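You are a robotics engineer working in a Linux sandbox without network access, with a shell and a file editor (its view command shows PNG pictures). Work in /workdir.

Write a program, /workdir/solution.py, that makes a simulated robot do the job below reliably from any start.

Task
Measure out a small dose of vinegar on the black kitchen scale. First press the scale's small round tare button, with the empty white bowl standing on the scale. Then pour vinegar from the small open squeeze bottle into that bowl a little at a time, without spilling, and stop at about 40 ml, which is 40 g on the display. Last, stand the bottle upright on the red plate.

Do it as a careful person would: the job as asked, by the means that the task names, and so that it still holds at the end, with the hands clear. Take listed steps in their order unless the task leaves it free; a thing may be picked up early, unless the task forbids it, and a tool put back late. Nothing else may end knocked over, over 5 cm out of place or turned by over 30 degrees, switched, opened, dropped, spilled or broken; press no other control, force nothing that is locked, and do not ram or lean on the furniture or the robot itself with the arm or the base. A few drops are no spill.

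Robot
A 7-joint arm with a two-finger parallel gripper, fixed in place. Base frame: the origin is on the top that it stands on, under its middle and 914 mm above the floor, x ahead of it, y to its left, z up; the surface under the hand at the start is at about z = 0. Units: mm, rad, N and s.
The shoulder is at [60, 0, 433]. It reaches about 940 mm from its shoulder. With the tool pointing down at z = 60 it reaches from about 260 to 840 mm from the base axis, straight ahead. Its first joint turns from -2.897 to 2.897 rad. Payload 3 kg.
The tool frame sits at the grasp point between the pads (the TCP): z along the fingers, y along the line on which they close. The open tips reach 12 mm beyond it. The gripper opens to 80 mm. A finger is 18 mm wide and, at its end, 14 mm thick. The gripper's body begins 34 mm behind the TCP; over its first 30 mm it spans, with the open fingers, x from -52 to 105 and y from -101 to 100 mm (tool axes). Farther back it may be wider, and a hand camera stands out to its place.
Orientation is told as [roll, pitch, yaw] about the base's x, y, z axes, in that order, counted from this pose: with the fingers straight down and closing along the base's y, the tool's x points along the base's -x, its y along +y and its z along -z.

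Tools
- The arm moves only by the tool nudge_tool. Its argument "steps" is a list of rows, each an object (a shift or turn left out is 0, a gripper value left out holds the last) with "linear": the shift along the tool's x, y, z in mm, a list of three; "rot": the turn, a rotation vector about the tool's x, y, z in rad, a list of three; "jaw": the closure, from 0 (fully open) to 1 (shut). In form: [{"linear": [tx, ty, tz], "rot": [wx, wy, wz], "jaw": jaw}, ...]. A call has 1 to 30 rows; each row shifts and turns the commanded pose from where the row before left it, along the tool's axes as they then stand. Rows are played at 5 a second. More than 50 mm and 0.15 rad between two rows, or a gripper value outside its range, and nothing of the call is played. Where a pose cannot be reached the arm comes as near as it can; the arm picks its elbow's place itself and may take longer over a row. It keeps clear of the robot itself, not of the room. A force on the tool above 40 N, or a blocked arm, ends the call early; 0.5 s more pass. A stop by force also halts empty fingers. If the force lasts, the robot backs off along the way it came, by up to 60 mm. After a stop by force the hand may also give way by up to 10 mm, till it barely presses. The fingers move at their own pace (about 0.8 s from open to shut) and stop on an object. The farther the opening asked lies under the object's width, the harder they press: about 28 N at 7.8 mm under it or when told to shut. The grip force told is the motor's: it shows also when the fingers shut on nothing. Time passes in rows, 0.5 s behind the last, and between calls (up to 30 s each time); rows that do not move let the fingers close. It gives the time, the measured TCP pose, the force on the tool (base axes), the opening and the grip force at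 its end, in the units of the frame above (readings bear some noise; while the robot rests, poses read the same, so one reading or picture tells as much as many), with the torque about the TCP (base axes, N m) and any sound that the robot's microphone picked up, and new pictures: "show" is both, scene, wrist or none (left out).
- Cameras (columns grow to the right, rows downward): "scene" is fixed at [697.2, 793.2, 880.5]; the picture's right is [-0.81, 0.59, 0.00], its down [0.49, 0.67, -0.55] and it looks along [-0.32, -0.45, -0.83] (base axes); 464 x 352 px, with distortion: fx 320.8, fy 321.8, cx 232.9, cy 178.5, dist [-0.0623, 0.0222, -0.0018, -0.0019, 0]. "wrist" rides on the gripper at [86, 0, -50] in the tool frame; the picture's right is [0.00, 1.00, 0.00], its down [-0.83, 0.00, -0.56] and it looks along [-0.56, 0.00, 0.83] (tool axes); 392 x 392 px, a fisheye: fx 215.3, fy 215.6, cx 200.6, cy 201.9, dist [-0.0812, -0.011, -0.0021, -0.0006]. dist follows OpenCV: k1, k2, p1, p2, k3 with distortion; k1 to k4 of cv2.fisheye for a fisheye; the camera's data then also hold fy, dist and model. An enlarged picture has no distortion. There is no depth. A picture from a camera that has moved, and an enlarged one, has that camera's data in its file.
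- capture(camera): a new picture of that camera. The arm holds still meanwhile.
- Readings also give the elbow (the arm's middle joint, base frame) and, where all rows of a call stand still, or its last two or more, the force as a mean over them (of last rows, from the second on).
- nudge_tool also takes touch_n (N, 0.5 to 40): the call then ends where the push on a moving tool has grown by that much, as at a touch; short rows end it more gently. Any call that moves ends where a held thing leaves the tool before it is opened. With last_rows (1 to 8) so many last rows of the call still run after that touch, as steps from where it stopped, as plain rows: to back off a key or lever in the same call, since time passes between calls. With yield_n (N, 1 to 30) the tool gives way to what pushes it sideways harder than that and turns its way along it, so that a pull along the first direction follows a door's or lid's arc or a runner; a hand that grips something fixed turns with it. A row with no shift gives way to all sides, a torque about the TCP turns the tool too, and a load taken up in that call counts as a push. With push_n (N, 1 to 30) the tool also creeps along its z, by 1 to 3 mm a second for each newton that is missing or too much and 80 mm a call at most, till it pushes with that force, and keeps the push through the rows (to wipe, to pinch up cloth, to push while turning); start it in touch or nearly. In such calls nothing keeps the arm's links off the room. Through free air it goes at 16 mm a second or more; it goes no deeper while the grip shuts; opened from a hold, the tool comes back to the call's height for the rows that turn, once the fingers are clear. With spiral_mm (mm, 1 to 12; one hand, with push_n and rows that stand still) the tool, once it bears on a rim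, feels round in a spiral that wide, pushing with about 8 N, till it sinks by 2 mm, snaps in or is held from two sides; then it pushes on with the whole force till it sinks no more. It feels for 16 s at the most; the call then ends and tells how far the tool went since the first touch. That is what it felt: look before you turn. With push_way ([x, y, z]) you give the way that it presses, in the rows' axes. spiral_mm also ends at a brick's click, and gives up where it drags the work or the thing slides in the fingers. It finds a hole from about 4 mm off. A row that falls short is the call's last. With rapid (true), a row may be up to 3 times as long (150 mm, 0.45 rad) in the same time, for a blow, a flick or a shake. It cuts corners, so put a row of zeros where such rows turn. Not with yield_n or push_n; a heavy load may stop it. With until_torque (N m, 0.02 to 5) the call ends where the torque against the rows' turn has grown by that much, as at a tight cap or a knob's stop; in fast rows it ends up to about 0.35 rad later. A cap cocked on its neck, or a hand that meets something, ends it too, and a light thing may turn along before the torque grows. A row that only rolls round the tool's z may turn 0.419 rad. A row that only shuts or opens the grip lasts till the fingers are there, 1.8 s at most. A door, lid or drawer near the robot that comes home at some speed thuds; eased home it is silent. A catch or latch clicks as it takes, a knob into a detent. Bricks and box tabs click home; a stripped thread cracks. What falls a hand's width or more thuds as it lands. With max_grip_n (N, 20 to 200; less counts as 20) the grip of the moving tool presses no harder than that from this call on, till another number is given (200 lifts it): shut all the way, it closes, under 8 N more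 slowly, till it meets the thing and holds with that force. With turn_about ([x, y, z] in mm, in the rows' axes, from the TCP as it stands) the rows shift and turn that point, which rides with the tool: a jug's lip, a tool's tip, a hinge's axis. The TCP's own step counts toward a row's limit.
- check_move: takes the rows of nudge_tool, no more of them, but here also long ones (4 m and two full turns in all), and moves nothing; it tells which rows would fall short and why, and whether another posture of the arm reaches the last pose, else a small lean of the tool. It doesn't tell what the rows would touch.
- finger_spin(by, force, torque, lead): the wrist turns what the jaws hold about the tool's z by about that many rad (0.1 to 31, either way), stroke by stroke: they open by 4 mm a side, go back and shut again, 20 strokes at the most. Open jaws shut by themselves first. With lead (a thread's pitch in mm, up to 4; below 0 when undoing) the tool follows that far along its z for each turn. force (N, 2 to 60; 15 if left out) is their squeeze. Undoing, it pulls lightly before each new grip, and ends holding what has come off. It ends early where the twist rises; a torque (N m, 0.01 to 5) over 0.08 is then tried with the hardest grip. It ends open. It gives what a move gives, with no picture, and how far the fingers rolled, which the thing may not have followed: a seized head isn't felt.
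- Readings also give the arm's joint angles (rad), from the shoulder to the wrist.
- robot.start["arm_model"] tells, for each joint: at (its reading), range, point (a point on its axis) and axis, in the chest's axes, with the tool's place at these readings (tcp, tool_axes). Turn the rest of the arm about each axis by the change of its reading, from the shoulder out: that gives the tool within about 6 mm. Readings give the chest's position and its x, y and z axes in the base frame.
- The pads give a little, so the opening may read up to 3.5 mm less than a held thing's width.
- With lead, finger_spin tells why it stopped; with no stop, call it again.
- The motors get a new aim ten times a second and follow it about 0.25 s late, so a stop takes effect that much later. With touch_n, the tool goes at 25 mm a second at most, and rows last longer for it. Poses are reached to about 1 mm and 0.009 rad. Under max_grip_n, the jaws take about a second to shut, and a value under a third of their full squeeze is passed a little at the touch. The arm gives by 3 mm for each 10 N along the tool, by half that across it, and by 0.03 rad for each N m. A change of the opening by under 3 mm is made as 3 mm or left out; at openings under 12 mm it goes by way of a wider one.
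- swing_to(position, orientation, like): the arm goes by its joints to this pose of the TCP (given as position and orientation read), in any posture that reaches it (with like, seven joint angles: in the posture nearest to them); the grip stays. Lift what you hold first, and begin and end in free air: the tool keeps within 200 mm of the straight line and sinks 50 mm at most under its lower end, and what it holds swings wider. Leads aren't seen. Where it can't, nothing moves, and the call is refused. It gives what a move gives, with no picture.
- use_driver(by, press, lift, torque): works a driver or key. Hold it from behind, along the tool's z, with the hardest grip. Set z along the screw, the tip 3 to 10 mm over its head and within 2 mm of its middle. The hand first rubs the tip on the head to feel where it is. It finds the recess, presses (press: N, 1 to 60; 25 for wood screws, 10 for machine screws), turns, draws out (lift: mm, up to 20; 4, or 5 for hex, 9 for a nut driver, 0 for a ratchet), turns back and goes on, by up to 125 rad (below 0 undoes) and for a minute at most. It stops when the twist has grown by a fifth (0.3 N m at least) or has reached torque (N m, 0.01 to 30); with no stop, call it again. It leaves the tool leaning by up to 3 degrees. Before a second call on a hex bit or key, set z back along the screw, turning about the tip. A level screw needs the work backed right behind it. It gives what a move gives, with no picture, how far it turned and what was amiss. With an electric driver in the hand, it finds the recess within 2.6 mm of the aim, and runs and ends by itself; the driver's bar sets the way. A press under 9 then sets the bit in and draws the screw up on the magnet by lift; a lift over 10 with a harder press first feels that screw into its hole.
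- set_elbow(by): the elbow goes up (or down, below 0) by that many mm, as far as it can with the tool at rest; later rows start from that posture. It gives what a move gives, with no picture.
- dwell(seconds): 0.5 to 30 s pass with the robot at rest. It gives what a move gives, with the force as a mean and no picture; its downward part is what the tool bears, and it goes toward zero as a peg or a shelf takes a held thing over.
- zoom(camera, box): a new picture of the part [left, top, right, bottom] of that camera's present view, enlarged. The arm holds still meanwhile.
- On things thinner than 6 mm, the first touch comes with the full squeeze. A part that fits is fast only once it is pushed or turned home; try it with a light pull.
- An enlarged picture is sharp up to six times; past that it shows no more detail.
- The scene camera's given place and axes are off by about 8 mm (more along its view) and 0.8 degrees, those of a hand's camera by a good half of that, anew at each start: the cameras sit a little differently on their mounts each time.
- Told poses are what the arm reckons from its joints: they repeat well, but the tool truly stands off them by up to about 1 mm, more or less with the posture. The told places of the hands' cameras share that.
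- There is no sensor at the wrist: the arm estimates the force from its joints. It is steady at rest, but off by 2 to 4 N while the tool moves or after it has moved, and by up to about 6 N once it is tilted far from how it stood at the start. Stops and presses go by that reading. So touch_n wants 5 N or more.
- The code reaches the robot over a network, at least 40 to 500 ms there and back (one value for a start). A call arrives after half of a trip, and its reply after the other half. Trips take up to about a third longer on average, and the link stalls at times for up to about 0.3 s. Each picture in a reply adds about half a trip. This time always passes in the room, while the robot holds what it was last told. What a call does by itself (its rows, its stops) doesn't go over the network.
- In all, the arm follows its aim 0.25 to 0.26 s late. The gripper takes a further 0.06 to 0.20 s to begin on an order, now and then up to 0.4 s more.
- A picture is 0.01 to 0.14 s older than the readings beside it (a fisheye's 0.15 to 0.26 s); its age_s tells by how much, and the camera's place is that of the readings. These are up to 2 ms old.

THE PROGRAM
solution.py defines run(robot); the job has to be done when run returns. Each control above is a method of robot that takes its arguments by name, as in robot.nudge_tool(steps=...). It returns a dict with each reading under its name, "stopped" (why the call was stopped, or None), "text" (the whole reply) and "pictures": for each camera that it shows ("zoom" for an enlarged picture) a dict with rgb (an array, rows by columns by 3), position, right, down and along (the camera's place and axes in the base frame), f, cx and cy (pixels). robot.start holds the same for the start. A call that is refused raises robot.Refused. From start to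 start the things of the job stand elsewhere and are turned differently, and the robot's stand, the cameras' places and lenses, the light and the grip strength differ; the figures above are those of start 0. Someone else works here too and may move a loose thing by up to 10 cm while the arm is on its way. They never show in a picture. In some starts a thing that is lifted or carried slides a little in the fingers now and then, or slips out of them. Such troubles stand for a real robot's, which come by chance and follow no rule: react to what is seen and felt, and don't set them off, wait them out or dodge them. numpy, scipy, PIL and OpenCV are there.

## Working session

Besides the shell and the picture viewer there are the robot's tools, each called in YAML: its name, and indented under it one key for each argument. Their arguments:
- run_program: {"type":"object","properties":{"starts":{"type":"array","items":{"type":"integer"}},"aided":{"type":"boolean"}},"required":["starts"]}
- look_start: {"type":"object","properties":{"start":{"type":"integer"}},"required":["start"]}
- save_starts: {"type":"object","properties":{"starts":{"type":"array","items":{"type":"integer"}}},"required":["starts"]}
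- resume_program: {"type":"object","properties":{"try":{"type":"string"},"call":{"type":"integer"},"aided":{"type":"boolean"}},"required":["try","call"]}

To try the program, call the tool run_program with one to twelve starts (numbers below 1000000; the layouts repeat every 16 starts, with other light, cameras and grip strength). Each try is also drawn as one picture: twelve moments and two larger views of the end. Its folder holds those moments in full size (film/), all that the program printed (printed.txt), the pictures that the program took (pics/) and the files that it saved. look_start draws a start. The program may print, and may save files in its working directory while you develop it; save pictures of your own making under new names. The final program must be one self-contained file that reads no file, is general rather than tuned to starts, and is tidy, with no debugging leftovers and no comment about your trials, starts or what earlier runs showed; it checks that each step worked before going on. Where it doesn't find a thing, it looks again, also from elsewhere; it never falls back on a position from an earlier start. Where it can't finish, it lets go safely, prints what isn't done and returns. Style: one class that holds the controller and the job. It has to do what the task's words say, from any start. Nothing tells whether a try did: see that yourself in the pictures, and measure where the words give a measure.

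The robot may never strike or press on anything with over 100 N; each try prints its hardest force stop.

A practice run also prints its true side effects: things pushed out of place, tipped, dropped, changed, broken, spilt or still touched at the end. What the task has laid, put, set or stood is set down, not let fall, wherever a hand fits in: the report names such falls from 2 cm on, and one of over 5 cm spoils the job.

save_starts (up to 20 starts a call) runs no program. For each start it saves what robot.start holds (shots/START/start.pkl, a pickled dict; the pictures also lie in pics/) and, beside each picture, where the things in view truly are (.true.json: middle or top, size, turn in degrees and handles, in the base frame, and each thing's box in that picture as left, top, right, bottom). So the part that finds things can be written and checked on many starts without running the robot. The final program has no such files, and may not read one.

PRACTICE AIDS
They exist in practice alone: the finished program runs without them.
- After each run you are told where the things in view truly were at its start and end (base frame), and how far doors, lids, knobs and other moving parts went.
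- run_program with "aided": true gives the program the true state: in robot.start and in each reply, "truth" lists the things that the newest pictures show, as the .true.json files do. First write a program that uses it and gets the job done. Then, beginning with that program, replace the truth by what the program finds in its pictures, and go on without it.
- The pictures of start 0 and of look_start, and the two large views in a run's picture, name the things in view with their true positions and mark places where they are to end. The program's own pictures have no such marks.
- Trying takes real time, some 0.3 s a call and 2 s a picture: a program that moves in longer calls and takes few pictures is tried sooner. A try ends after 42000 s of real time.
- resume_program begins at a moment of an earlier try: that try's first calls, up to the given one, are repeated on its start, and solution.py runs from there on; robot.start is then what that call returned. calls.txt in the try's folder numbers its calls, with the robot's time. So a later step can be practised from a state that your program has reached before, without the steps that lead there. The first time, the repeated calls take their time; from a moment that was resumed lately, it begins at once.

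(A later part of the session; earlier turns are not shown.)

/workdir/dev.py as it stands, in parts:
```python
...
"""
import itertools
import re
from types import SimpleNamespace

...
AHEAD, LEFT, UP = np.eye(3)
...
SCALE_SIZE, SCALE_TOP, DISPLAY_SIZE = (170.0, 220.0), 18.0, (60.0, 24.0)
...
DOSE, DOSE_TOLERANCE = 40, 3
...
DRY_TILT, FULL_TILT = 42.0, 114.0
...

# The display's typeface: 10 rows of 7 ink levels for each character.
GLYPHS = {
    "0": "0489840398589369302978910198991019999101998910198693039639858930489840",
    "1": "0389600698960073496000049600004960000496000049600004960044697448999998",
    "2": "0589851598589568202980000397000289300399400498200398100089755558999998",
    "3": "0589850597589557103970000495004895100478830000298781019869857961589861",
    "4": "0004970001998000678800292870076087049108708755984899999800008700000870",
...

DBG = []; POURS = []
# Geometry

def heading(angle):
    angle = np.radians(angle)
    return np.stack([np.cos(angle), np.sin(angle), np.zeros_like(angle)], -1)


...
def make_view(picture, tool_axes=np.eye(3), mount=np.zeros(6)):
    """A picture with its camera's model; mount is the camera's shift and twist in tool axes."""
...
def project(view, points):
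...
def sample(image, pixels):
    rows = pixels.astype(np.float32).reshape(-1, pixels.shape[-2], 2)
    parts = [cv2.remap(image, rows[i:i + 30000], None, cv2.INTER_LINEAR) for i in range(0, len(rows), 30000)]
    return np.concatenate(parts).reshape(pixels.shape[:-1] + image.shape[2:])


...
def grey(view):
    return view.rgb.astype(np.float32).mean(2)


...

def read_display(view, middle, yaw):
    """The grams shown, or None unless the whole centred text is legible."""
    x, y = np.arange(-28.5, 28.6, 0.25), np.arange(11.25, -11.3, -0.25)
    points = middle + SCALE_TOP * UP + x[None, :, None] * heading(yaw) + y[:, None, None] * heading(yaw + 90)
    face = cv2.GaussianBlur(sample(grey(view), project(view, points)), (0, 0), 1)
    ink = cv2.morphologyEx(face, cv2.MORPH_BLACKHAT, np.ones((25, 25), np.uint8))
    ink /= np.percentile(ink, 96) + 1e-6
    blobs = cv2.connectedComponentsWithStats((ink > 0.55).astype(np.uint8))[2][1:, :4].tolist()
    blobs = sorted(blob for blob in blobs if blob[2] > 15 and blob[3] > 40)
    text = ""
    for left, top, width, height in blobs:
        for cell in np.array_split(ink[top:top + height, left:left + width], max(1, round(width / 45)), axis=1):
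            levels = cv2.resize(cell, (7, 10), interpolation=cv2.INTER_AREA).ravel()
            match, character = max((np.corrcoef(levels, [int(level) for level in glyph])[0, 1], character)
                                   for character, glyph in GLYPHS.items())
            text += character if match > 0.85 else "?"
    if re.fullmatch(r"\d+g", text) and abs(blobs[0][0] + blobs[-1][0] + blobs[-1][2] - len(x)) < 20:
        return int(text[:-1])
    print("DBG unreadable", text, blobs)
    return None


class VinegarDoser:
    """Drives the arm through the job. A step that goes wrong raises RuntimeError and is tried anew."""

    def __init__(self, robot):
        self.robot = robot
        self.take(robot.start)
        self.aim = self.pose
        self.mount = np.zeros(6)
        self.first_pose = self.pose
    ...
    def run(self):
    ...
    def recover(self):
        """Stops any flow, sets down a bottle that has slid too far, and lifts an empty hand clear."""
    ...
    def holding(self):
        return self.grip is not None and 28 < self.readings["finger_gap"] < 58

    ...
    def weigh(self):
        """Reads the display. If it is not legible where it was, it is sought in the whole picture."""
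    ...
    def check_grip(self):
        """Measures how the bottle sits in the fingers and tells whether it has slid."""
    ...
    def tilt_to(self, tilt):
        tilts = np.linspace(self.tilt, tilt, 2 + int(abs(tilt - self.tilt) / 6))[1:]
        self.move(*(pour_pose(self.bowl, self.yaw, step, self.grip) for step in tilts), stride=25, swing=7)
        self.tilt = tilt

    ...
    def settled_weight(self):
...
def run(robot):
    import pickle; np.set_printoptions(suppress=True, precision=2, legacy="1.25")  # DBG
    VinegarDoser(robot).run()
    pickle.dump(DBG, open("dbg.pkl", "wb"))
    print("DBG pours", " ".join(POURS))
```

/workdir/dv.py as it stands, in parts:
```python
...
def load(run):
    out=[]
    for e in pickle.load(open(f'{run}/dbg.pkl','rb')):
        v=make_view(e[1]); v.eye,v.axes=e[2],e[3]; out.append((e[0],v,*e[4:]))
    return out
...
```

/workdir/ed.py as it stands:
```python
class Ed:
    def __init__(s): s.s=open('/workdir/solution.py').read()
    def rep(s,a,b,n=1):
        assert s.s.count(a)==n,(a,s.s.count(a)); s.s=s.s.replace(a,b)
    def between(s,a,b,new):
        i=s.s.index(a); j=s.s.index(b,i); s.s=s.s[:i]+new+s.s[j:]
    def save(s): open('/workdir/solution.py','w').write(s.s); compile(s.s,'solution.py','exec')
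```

View /workdir/view/a.png

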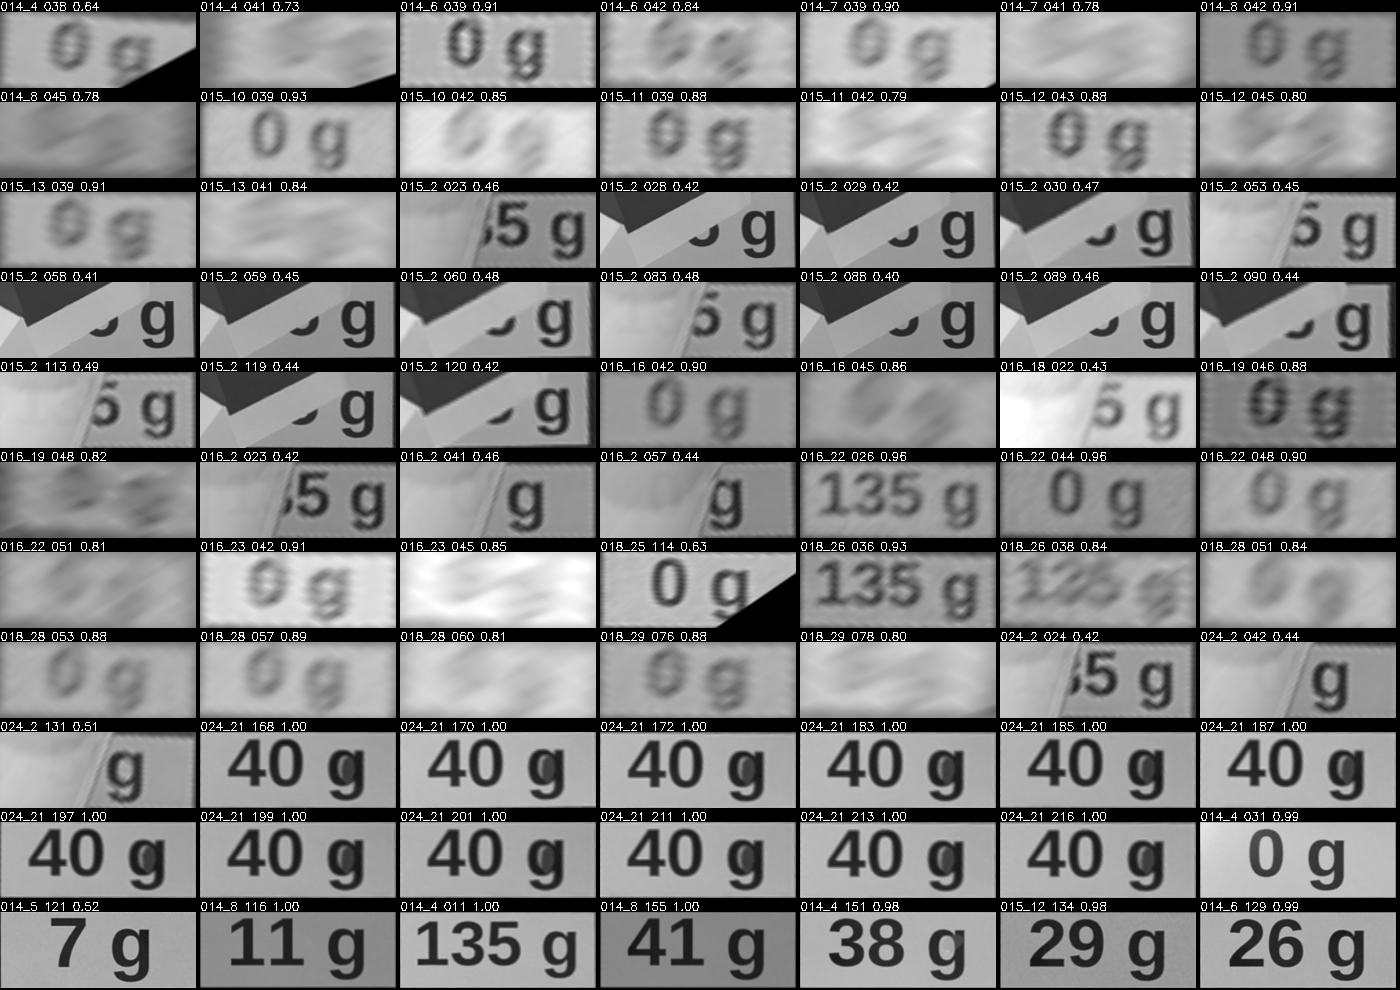

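```bash
cd /workdir && cat > t32.py <<'EOF'
import pickle,numpy as np,cv2
R=[r for r in pickle.load(open('faces.pkl','rb')) if r[2] is not None and r[1]>0.9]
def ink(face):
    f=cv2.GaussianBlur(face[3:-3,5:-5],(0,0),1); k=cv2.morphologyEx(f,cv2.MORPH_BLACKHAT,np.ones((25,25),np.uint8)); return k/np.percentile(k,96)
from collections import defaultdict
B=defaultdict(list)
for r in R:
    b=cv2.connectedComponentsWithStats((ink(r[3])>0.55).astype(np.uint8))[2][1:,:4]
    b=np.array(sorted(x for x in b.tolist() if x[2]>15 and x[3]>40))
    if len(b)==len(str(r[2]))+1: B[r[2]].append(np.c_[(b[:,0]+5-120.5)/4,(b[:,0]+b[:,2]+5-120.5)/4,(48.5-b[:,1]-3)/4,(48.5-b[:,1]-b[:,3]-3)/4])
np.set_printoptions(precision=1,suppress=True,linewidth=200)
for g in sorted(B): print(g,len(B[g]),np.median(B[g],0).ravel(),np.std(B[g],0).max().round(2))
EOF
python3 t32.py
```

```text
0 692 [-14.9  -4.6   9.9  -5.4   3.4  14.1   6.4  -9.6] 0.2
2 3 [-15.1  -4.6   9.9  -5.1   3.4  14.1   6.4  -9.9] 0.12
3 7 [-15.1  -4.6   9.6  -5.4   3.4  14.1   6.4  -9.6] 0.18
4 15 [-15.6  -3.9   9.9  -5.1   3.1  14.1   6.6  -9.6] 0.22
5 46 [-15.1  -4.4   9.9  -5.4   3.4  14.1   6.6  -9.6] 0.22
6 38 [-14.9  -4.6   9.9  -5.4   3.4  14.1   6.4  -9.6] 0.2
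7 18 [-14.9  -4.9  10.1  -5.    3.1  14.1   6.6  -9.6] 0.2
8 18 [-15.1  -4.4   9.9  -5.4   3.4  14.1   6.4  -9.6] 0.18
9 16 [-14.9  -4.6   9.9  -5.4   3.4  14.1   6.4  -9.6] 0.17
10 18 [-20.4 -10.4   9.6  -5.1  -8.9   1.4   9.9  -5.4   9.4  20.1   6.4  -9.6] 0.18
11 6 [-20.6 -10.4   9.9  -5.1  -8.4   1.9   9.9  -5.1   9.5  20.4   6.5  -9.8] 0.24
12 10 [-20.4 -10.4   9.5  -5.4  -9.1   1.4   9.6  -5.4   9.4  20.1   6.1  -9.9] 0.2
13 20 [-20.4 -10.4   9.6  -5.1  -9.1   1.4   9.6  -5.4   9.4  19.9   6.4  -9.8] 0.24
14 14 [-20.6 -10.6   9.9  -5.1  -9.4   2.1   9.9  -5.1   9.4  20.4   6.6  -9.6] 0.21
15 10 [-20.6 -10.4   9.9  -5.   -8.9   1.8   9.9  -5.1   9.4  20.4   6.6  -9.6] 0.23
16 5 [-20.4 -10.4   9.6  -5.1  -8.9   1.4   9.9  -5.4   9.4  20.1   6.4  -9.6] 0.19
17 12 [-20.6 -10.4   9.9  -4.9  -8.9   1.4   9.9  -4.9   9.4  20.4   6.6  -9.6] 0.19
18 9 [-20.4 -10.4   9.9  -5.1  -8.9   1.6  10.1  -5.4   9.4  20.1   6.6  -9.6] 0.25
19 11 [-20.4 -10.4   9.6  -5.1  -8.9   1.4   9.9  -5.4   9.1  19.9   6.4  -9.6] 0.22
20 14 [-21.  -10.6   9.9  -5.1  -8.9   1.4   9.9  -5.4   9.4  20.1   6.4  -9.6] 0.2
21 17 [-20.9 -10.6   9.9  -5.1  -8.4   1.6   9.6  -5.1   9.4  19.9   6.4  -9.6] 0.23
22 9 [-20.9 -10.6   9.9  -5.1  -8.9   1.4   9.9  -5.1   9.4  20.1   6.4  -9.6] 0.24
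23 5 [-20.9 -10.6   9.9  -5.1  -9.1   1.4   9.9  -5.4   9.4  19.9   6.4  -9.6] 0.3
24 4 [-21.1 -10.6   9.9  -4.9  -9.4   2.    9.6  -4.9   9.2  20.    6.4  -9.6] 0.22
25 4 [-21.1 -10.6   9.9  -5.1  -8.9   1.5   9.6  -5.4   9.1  19.9   6.4  -9.6] 0.12
26 10 [-21.1 -10.6   9.9  -5.1  -8.9   1.4   9.9  -5.4   9.2  19.9   6.4  -9.6] 0.18
27 4 [-21.1 -10.6   9.9  -5.2  -8.8   1.4   9.6  -5.1   9.4  20.1   6.4  -9.9] 0.22
28 8 [-21.1 -10.6   9.9  -5.1  -9.1   1.6   9.8  -5.4   9.4  20.1   6.4  -9.6] 0.24
29 13 [-21.1 -10.6   9.6  -5.1  -9.1   1.4   9.6  -5.4   9.1  20.1   6.4  -9.6] 0.23
30 8 [-21.1 -10.6   9.8  -5.5  -8.9   1.4   9.8  -5.4   9.2  19.9   6.2  -9.6] 0.23
31 8 [-21.1 -10.6   9.9  -5.4  -8.4   1.6   9.6  -5.1   9.4  20.    6.4  -9.6] 0.21
32 5 [-21.1 -10.6   9.9  -5.4  -9.1   1.1   9.9  -5.1   9.1  19.9   6.4  -9.6] 0.16
33 2 [-21.2 -10.5  10.   -5.2  -9.    1.5  10.   -5.2   9.5  20.2   6.5  -9.8] 0.12
34 14 [-21.1 -10.6   9.9  -5.4  -9.4   2.1   9.6  -5.1   9.4  19.9   6.4  -9.6] 0.21
35 10 [-21.1 -10.6   9.9  -5.4  -8.9   1.6   9.6  -5.4   9.2  20.1   6.4  -9.8] 0.22
36 18 [-21.1 -10.6   9.6  -5.4  -8.9   1.4   9.8  -5.4   9.2  19.9   6.4  -9.6] 0.18
37 16 [-21.1 -10.6   9.9  -5.4  -8.9   1.4   9.6  -5.1   9.4  20.1   6.4  -9.6] 0.2
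38 17 [-21.1 -10.6   9.9  -5.4  -8.9   1.6   9.9  -5.4   9.4  20.1   6.4  -9.6] 0.16
39 32 [-21.1 -10.6   9.9  -5.4  -8.9   1.4   9.9  -5.4   9.4  20.1   6.4  -9.6] 0.2
40 65 [-21.4  -9.9   9.6  -5.1  -8.9   1.4   9.9  -5.4   9.4  20.1   6.4  -9.6] 0.2
41 16 [-21.6 -10.1   9.9  -5.1  -8.4   1.6   9.9  -5.1   9.4  20.1   6.4  -9.6] 0.22
135 139 [-24.6 -15.4   9.1  -4.6 -14.1  -4.4   9.1  -4.9  -2.6   6.9   9.1  -4.9  14.1  23.9   5.9  -8.9] 0.22
```

```bash
cd /workdir && cat > t33.py <<'EOF'
import pickle,numpy as np,cv2
from collections import defaultdict,Counter
ALL=pickle.load(open('faces.pkl','rb'))
def cells(face):
    # face: 0.25 mm grid from x=-30,y=12 ; wanted x -27.75..27.75, y 10.5..-6
    f=cv2.getRectSubPix(face,(222,66),(120,39))
    f=cv2.GaussianBlur(f,(0,0),1)
    k=cv2.morphologyEx(f,cv2.MORPH_BLACKHAT,np.ones((45,45),np.uint8))
    return cv2.resize(k/(np.percentile(k,95)+1e-6),(37,11),interpolation=cv2.INTER_AREA)
G=defaultdict(list)
for f,s,g,face in ALL:
    if g is None or s<0.9 or g>99: continue
    c=cells(face); t=str(g); x=(37-(8*len(t)+13))//2
    for ch in t: G[ch].append(c[:,x:x+8]); x+=8
    G['g'].append(c[:,x+4:x+13])
GL={ch:''.join(str(int(np.clip(round((v-0.04)*9.7),0,9))) for v in np.median(G[ch],0).ravel()) for ch in sorted(G)}
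GL[' ']='0'*44
def face_of(grams):
    text=np.hstack([np.array(list(GL[c]),np.float32).reshape(11,-1)/9 for c in f"{grams} g"])
    size=min(1,34.2/text.shape[1])
    shift=np.array([18,6.5])-size*np.array([(text.shape[1]-1)/2,6.5])
    return cv2.warpAffine(text,np.c_[size*np.eye(2),shift],(37,11))
T=np.array([face_of(g) for g in range(1000)])
def read(face,w=0.35):
    r=cells(face)-T
    cost=(np.where(r>0,w*r,r)**2).sum((1,2)); o=np.argsort(cost)
    return o[0],cost[o[0]],cost[o[1]]-cost[o[0]]
if __name__=='__main__':
    for k,v in GL.items(): print(f'    "{k}": "{v}",')
    rng=np.random.default_rng(0)
    good=[r for r in ALL if r[2] is not None]
    np.set_printoptions(precision=2,suppress=True)
    for w in (1,0.6,0.4,0.25):
        A=np.array([(*read(r[3],w),r[2],r[1]) for r in good])
        print('w',w,'wrong',(A[:,0]!=A[:,3]).sum(),'cost',np.percentile(A[:,1],[50,90,99,100]),'margin',np.percentile(A[:,2],[0,1,10,50]))
        print('  none:',' '.join(f'{a}:{b:.1f}/{c:.1f}' for a,b,c in sorted((read(r[3],w) for r in ALL if r[2] is None),key=lambda x:x[1])))
        D=[]
        for r in [r for r in good if 0<r[2]<99]*3:
            face=r[3].copy(); m=np.zeros_like(face); cv2.circle(m,(int(rng.uniform(30,150)),int(rng.uniform(8,75))),int(rng.uniform(8,16)),1,-1); m=cv2.GaussianBlur(m,(0,0),1.5)
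            face=face*(1-m)+m*0.4*np.median(face)
            D.append((*read(face,w),r[2]))
        D=np.array(D); bad=D[:,0]!=D[:,3]
        print('  drops wrong',bad.mean().round(4),'cost',np.percentile(D[:,1],[50,90,99,100]),'margin ok',np.percentile(D[~bad,2],[0,1,10,50]),'margin bad',np.sort(D[bad,2])[-5:])
EOF
python3 t33.py
```

```text
    "0": "0025520004999940188118812960069239500593495005943950059329600692188118810499993000255200",
    "1": "0004410002799300186793000206930000069300000693000006930000069300011693101899999504444442",
    "2": "0035530006999960298118921220079200003980000399200049820004971000299311105999999424444441",
    "3": "0035530007999960397118921210079200035960001997200002388213100594497117931899997000355300",
    "4": "0000342000039950001889500058495002933950176039505921396179999997344359730000395000001420",
    "5": "0566665019977760197000002961210029999950398449920000059512100495496117931799995000354200",
    "6": "0025530003999960088216612960000049568620499669814960069339600594198117920499896000255300",
    "7": "2555555239899993011017810000494000018700000593000019800000495000007930000089100000330000",
    "8": "0035530007988970297007932970069206955960038889402971169359500495496006941798797100355310",
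    "9": "0035520006999940397128814950069349600694199559940388769400010592176128800698993000455200",
    "g": "000000000000000000001210110038985870189315980297002980397001980297001980189205980049976980002421980",
    " ": "00000000000000000000000000000000000000000000",
w 1 wrong 4 cost [ 1.06  2.42 21.81 40.5 ] margin [0.54 2.17 3.58 4.94]
  none: 40:5.6/5.0 40:5.7/4.9 40:5.9/5.0 40:6.1/4.9 40:6.2/4.9 40:6.3/4.9 40:6.4/4.9 40:6.4/4.9 40:6.4/4.9 40:6.5/4.9 40:6.8/5.0 40:7.0/4.9 0:7.0/3.2 135:8.6/1.1 0:10.4/3.4 135:10.9/0.5 0:11.7/3.2 0:14.1/2.0 0:15.9/2.6 0:17.8/2.5 0:18.2/2.0 0:18.4/2.3 0:18.9/1.6 0:20.0/1.7 0:21.7/2.3 7:22.0/1.7 7:24.0/2.6 0:24.7/0.6 0:25.2/0.9 0:26.6/0.3 0:26.7/0.5 7:26.9/2.7 135:31.0/0.8 7:31.0/2.4 773:32.2/0.7 773:32.8/1.2 773:34.2/0.9 735:37.9/1.0 6:38.8/0.7 9:39.3/0.6 773:42.1/0.8 773:42.5/1.0 771:43.2/0.7 771:43.3/0.8 771:44.0/0.3 0:44.1/2.6 771:44.2/0.7 771:45.4/1.3 771:47.1/1.1 6:48.9/1.6 771:51.5/2.7 6:51.7/0.2 771:53.2/3.0 771:60.5/2.3 771:62.4/0.8 771:64.5/0.4 771:64.6/0.7 9:70.9/0.8 4:74.8/1.8 9:75.3/0.9 575:78.4/0.4 464:79.0/1.4 5:82.3/0.5 5:84.1/1.5 484:84.5/0.4 364:88.5/0.3 5:88.9/1.0 5:89.4/0.3 4:104.8/0.1
  drops wrong 0.0152 cost [ 4.17  8.57 29.16 42.51] margin ok [0.03 0.91 3.39 4.86] margin bad [2.24 2.86 3.3  3.38 4.89]
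w 0.6 wrong 4 cost [ 0.63  1.59 13.11 23.89] margin [0.   1.28 2.74 3.51]
  none: 40:2.3/3.6 40:2.3/3.6 40:2.4/3.6 40:2.6/3.5 40:2.7/3.5 40:2.7/3.5 40:2.7/3.5 40:2.8/3.5 40:2.9/3.5 40:2.9/3.5 40:3.2/3.5 0:3.2/2.1 40:3.2/3.5 0:4.4/2.2 135:4.5/1.2 0:4.7/2.1 135:4.7/0.7 0:6.2/1.3 0:6.2/1.8 0:7.7/1.6 0:7.8/1.9 0:7.8/1.4 0:8.1/1.2 0:8.5/1.1 0:9.0/1.6 0:11.1/0.5 0:11.4/0.6 0:12.4/0.4 0:13.0/0.6 135:14.7/1.4 9:17.7/0.1 6:18.5/0.3 7:19.0/1.8 0:19.6/2.0 7:19.8/2.5 7:22.3/2.7 6:23.6/0.7 7:23.8/2.4 6:23.9/0.3 773:29.2/1.3 773:29.6/1.6 773:30.5/1.3 735:31.0/0.5 9:32.0/0.4 773:33.5/1.7 9:35.9/0.7 771:36.0/0.3 771:36.3/1.5 771:36.3/1.6 771:36.9/1.0 771:36.9/1.5 7:37.2/0.3 771:37.8/1.9 7:38.5/1.9 4:38.5/0.4 771:38.9/0.6 5:38.9/0.1 771:40.7/2.4 771:42.0/2.5 7:42.8/5.4 7:43.1/0.4 7:44.6/1.3 7:44.6/1.9 771:45.4/1.4 7:45.5/0.4 771:46.0/1.5 4:46.8/0.1 777:46.9/0.6 461:49.4/0.0
  drops wrong 0.0073 cost [ 1.85  3.41 16.18 24.29] margin ok [0.09 0.58 2.16 3.45] margin bad [1.06 1.15 2.77 2.77 3.78]
w 0.4 wrong 9 cost [ 0.5   1.36 10.28 18.52] margin [0.02 0.96 2.31 3.04]
  none: 40:1.3/3.1 40:1.3/3.1 40:1.4/3.1 40:1.5/3.1 40:1.6/3.0 40:1.6/3.1 40:1.6/3.1 40:1.7/3.0 40:1.8/3.1 40:1.8/3.1 0:2.0/1.8 40:2.0/3.0 40:2.1/3.0 0:2.4/1.8 0:2.5/1.9 135:2.8/0.8 135:3.2/1.2 0:3.2/1.5 0:3.7/1.1 0:4.3/1.4 0:4.4/1.1 0:4.6/1.1 0:4.6/1.7 0:5.0/1.3 0:5.3/0.9 0:6.8/0.5 0:7.1/0.6 0:8.0/0.5 0:8.7/0.6 135:9.6/0.7 6:10.8/0.1 0:11.9/1.8 6:12.1/0.2 6:15.3/0.0 6:15.7/0.2 7:18.1/1.8 7:18.5/2.5 9:19.9/0.3 7:20.9/2.7 7:21.6/2.3 7:22.0/2.8 7:22.1/1.4 7:23.6/1.1 9:23.6/0.6 7:26.8/0.4 7:27.2/1.8 773:28.2/1.4 775:28.6/0.3 773:28.6/1.4 4:28.6/0.1 773:29.4/1.0 7:30.0/1.8 7:30.3/2.3 773:30.7/0.8 771:33.9/0.7 771:34.1/1.4 771:34.2/1.6 771:34.6/1.3 771:34.7/1.7 771:35.4/1.7 7:35.5/1.7 777:35.8/1.2 7:36.0/4.7 771:36.3/0.4 7:37.0/0.4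 7:37.3/1.2 7:37.4/4.7 771:39.4/1.1 771:40.1/1.1
  drops wrong 0.0085 cost [ 1.16  1.96 12.32 18.43] margin ok [0.05 0.34 1.21 3.02] margin bad [0.58 0.78 1.56 1.98 2.02]
w 0.25 wrong 9 cost [ 0.44  1.24  8.88 15.91] margin [0.12 0.5  2.   2.81]
  none: 40:0.8/2.9 40:0.8/2.9 40:0.8/2.9 40:0.9/2.8 40:1.0/2.9 40:1.1/2.8 40:1.1/2.9 40:1.1/2.8 40:1.2/2.9 40:1.2/2.9 0:1.4/1.6 0:1.4/1.6 40:1.5/2.8 40:1.5/2.8 0:1.6/1.7 0:1.7/1.4 135:1.9/0.8 0:2.5/1.0 135:2.6/1.1 0:2.6/1.0 0:2.7/1.2 0:3.0/1.0 0:3.1/1.2 0:3.1/1.6 0:3.7/0.8 0:4.7/0.5 0:5.0/0.5 0:5.8/0.5 0:6.6/0.6 135:7.2/0.1 6:7.4/0.1 0:8.2/1.7 6:9.0/0.2 4:10.9/0.1 6:11.9/0.0 7:14.0/2.9 9:14.0/0.1 7:14.7/1.7 7:16.1/1.7 7:17.6/1.8 9:17.6/0.1 7:17.9/2.5 7:19.4/2.3 4:19.8/0.1 7:20.2/2.7 7:20.5/2.3 7:20.8/0.8 7:22.4/2.3 7:23.3/2.3 775:27.1/0.7 773:27.7/1.0 773:28.1/0.9 7:28.6/2.1 773:28.8/0.5 773:29.3/0.2 777:30.5/1.1 7:32.6/4.3 771:32.9/0.8 771:33.1/1.1 771:33.1/1.3 7:33.4/2.3 771:33.6/1.4 771:33.6/1.4 7:33.7/3.1 7:33.9/4.6 771:34.2/1.4 771:35.1/0.3 771:36.5/0.6 771:37.3/0.6
  drops wrong 0.0085 cost [ 0.74  1.45 10.06 15.15] margin ok [0.03 0.36 0.71 2.71] margin bad [0.56 0.57 0.71 1.65 1.66]
```

```bash
cd /workdir && cat > t34.py <<'EOF'
from t33 import *
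good=[(read(r[3],0.6),r) for r in ALL if r[2] is not None]
good.sort(key=lambda a:-a[0][1]); sel=good[:49]
W=np.zeros((((len(sel)+6)//7)*90,7*200),np.uint8)
for k,(a,r) in enumerate(sel):
    im=cv2.resize(np.clip(r[3]*1.3,0,255).astype(np.uint8),(196,76))
    y,x=(k//7)*90,(k%7)*200
    W[y+12:y+88,x:x+196]=im; cv2.putText(W,r[0][5:].replace('start','').replace('/pics/',' ')[:-9]+f' {r[1]:.2f} {a[0]} {a[1]:.1f}',(x,y+10),0,0.38,255)
cv2.imwrite('view/a.png',W)
EOF
python3 t34.py
```

```text
(no output)
```

View /workdir/view/a.png

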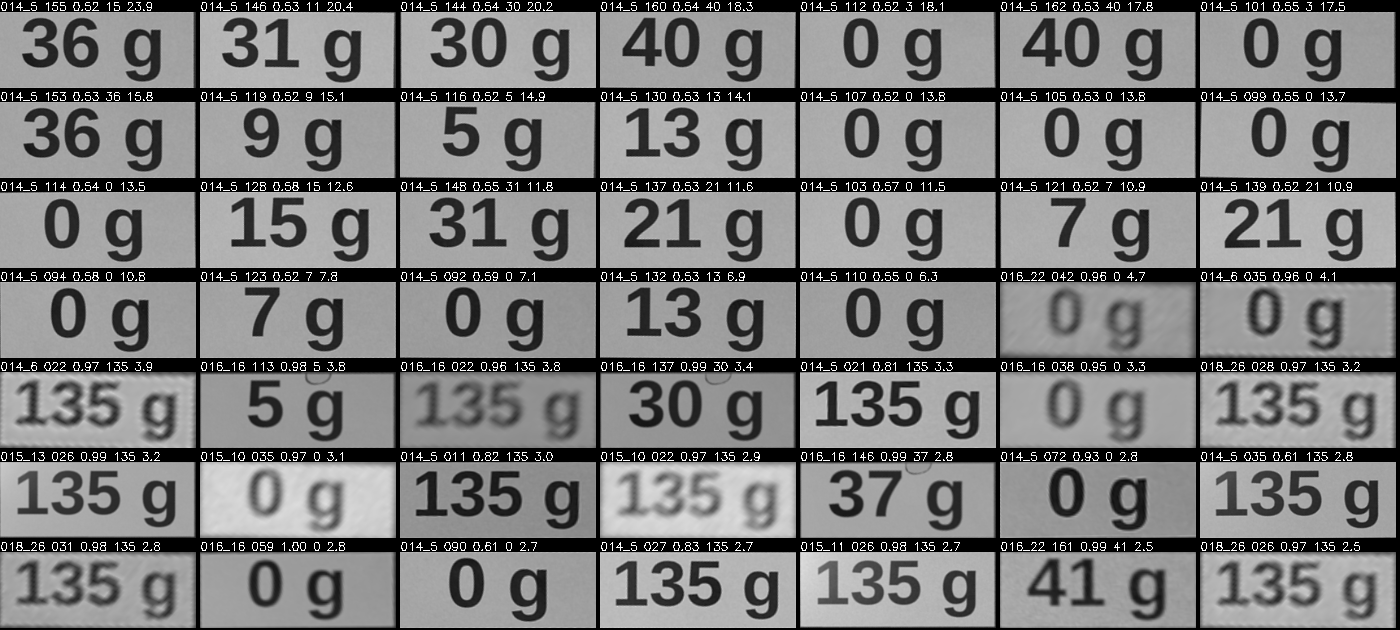

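```bash
cd /workdir && python3 t33.py | head -12 > glyphs.txt && python3 - <<'EOF'
from ed import Ed
e=Ed()
g=open('glyphs.txt').read()
e.between("# The display's typeface","\n\nDBG = []","# The display's typeface: 11 rows of ink levels for each character, in cells of 1.5 mm.\nGLYPHS = {\n"+g+"}\n")
e.between('def read_display(','class VinegarDoser','''@functools.cache
def display_faces():
    """How the display shows each number of grams: centred, and shrunk where it is too long."""
    faces = []
    for grams in range(500):
        text = np.hstack([np.float32(list(GLYPHS[character])).reshape(11, -1) / 9 for character in f"{grams} g"])
        size = min(1, 34.2 / text.shape[1])
        shift = 18 - size * (text.shape[1] - 1) / 2, 6.5 * (1 - size)
        faces.append(cv2.warpAffine(text, np.c_[size * np.eye(2), shift], (37, 11)))
    return np.array(faces)


def read_display(view, middle, yaw):
    """The grams shown, or None if no number fits. Extra ink counts less, as it may be a drop."""
    x, y = np.arange(-28.625, 28.7, 0.25), np.arange(11.375, -6.9, -0.25)
    points = middle + SCALE_TOP * UP + x[None, :, None] * heading(yaw) + y[:, None, None] * heading(yaw + 90)
    face = cv2.GaussianBlur(sample(grey(view), project(view, points)), (0, 0), 1)
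    ink = cv2.morphologyEx(face, cv2.MORPH_BLACKHAT, np.ones((45, 45), np.uint8))
    ink = cv2.blur(ink / (np.percentile(ink, 95) + 1e-6), (6, 6))
    shifted = [ink[row::6, column::6][:11, :37] for row, column in itertools.product(range(3, 12, 2), repeat=2)]
    errors = np.array(shifted)[:, None] - display_faces()
    costs = (np.minimum(errors, 0.6 * errors) ** 2).sum((2, 3)).min(0)
    if costs.min() > 3: print("DBG read", costs.argmin(), np.sort(costs)[:2].round(1))
    return int(costs.argmin()) if costs.min() < 9 else None


''')
e.rep("import itertools\nimport re\n","import functools\nimport itertools\n")
e.save()
EOF
cp solution.py dev.py; cat > t35.py <<'EOF'
import pickle,time,io,contextlib,dev
from dev import *
ALL=pickle.load(open('faces.pkl','rb'))
src=open('dev.py').read(); a=src.index('def read_display('); b=src.index('class VinegarDoser')
exec(src[a:b].replace('    if costs.min() > 3: print("DBG read", costs.argmin(), np.sort(costs)[:2].round(1))\n','').replace('return int(costs.argmin()) if costs.min() < 9 else None','o=np.sort(costs); return costs.argmin(),o[0],o[1]-o[0]'))
def read(face,d=(0,0)):
    v=make_view(dict(rgb=np.dstack([face]*3),position=np.array([0,0,18+1e4]),right=[1,0,0],down=[0,-1,0],along=[0,0,-1],f=4e4,cx=120,cy=48))
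    return read_display(v,np.array([*d,0.]),np.float64(0.))
np.set_printoptions(precision=2,suppress=True)
good=[r for r in ALL if r[2] is not None]
t=time.time(); A=np.array([(*read(r[3]),r[2],r[1]) for r in good]); print((time.time()-t)/len(good))
print('wrong',A[A[:,0]!=A[:,3]],'cost',np.percentile(A[:,1],[50,90,99,100]),'margin',np.percentile(A[:,2],[0,1,10,50]))
print('none:',' '.join(f'{a}:{b:.1f}/{c:.1f}' for a,b,c in sorted((read(r[3]) for r in ALL if r[2] is None),key=lambda x:x[1])))
rng=np.random.default_rng(0); D=[]
for r in [r for r in good if 0<r[2]<99 and r[1]>0.7]*2:
    face=r[3].copy(); m=np.zeros_like(face); cv2.circle(m,(int(rng.uniform(30,150)),int(rng.uniform(8,75))),int(rng.uniform(8,16)),1,-1); m=cv2.GaussianBlur(m,(0,0),1.5)
    face=face*(1-m)+m*0.4*np.median(face)
    D.append((*read(face),r[2]))
D=np.array(D); bad=D[:,0]!=D[:,3]
print('drops wrong',bad.mean().round(4),D[bad],'cost',np.percentile(D[:,1],[50,90,99,100]))
EOF
python3 t35.py
```

```text
0.009394857545212479
wrong [] cost [0.61 1.53 2.75 5.18] margin [1.03 2.05 2.69 3.5 ]
none: 40:2.3/3.6 40:2.3/3.6 40:2.4/3.6 40:2.5/3.4 40:2.6/3.5 40:2.7/3.5 40:2.7/3.5 40:2.7/3.5 40:2.8/3.5 40:2.9/3.5 40:2.9/3.5 40:3.2/3.5 0:3.4/2.1 135:3.7/1.4 0:3.9/2.2 135:4.1/1.4 0:4.2/2.2 0:4.8/2.1 0:5.8/1.7 0:6.4/1.3 0:7.3/1.7 0:7.4/1.5 0:7.8/1.2 0:8.1/1.4 0:8.2/2.9 0:8.3/0.9 0:9.4/0.8 0:9.8/0.4 0:10.1/0.3 0:10.4/0.4 9:14.1/0.6 135:14.6/1.1 9:16.3/0.1 9:18.3/0.4 9:18.4/0.8 7:19.4/2.4 7:19.6/2.1 7:19.8/2.2 7:22.2/2.7 9:24.8/1.1 7:26.6/0.6 135:27.1/1.4 7:28.0/0.2 5:30.1/0.7 7:30.2/1.4 7:30.4/2.3 7:30.9/0.4 176:31.4/0.2 7:32.3/1.4 173:32.4/1.6 7:32.8/0.6 173:32.9/1.6 173:33.0/0.6 7:36.3/2.1 171:37.3/0.8 0:37.3/1.3 173:37.6/0.2 171:38.0/0.2 171:38.1/0.8 171:38.2/0.8 171:38.5/0.7 171:38.5/1.5 175:39.1/1.1 175:39.2/1.1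 171:39.3/0.7 171:39.9/0.1 171:41.7/1.9 177:42.3/0.5 7:43.1/0.4
drops wrong 0.0017 [[87.    2.49  0.99 37.  ]
 [89.    3.31  0.69 39.  ]] cost [1.81 3.19 4.45 6.17]
```

```bash
cd /workdir && python3 - <<'EOF'
from ed import Ed
e=Ed()
e.between('    def run(self):','    def recover(self):','''    def run(self):
        tared = self.attempt(self.tare)
        poured = tared and self.attempt(self.pour)
        placed = (poured or self.holding()) and self.attempt(self.stand_on_plate)
        self.attempt(self.put_back)
        dosed = poured and abs(self.grams - DOSE) <= DOSE_TOLERANCE
        undone = [step for step, done in (("tare the scale", tared),
                                          (f"pour {DOSE} g of vinegar (last reading {self.grams} g)", dosed),
                                          ("stand the bottle on the plate", placed)) if not done]
        if undone:
            print("Not done:", "; ".join(undone))
        else:
            print(f"Done: {self.grams} g are in the bowl and the bottle stands on the plate.")

    def attempt(self, step):
        for _ in range(ATTEMPTS):
            try:
                step()
                return True
            except (RuntimeError, self.robot.Refused) as trouble:
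                print("Trouble:", trouble)
                self.recover()
        return False

''')
e.rep("DOSE, DOSE_TOLERANCE = 40, 3\n","DOSE, DOSE_TOLERANCE = 40, 3\nATTEMPTS = 5\n")
e.rep("        self.grip = self.picked_from = self.grams = None\n        self.tilt = 0.0\n","        self.grip = self.picked_from = None\n        self.tilt, self.grams = 0.0, 0\n")
e.between("        grams, tilt, running = self.settled_weight()","        self.tilt_to(DRY_TILT)\n        self.grams",'''        self.grams, tilt, running = self.settled_weight(), DRY_TILT, False
        while self.grams < DOSE - 1:
            tilt += np.clip((DOSE - self.grams - 4) / 5, 0.3, 2)
            if tilt > FULL_TILT:
                raise RuntimeError("no more vinegar comes")
            self.tilt_to(tilt)
            if running or self.weigh() > self.grams:
                self.tilt_to(tilt - 10)
                before, self.grams = self.grams, self.settled_weight()
                POURS.append(f"{tilt:.1f}/{self.grams}")  # DBG
                running = self.grams > before
                if self.check_grip():
                    tilt, running = tilt - 6, False
''')
e.save()
EOF
cp solution.py dev.py
```

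```text
(no output)
```

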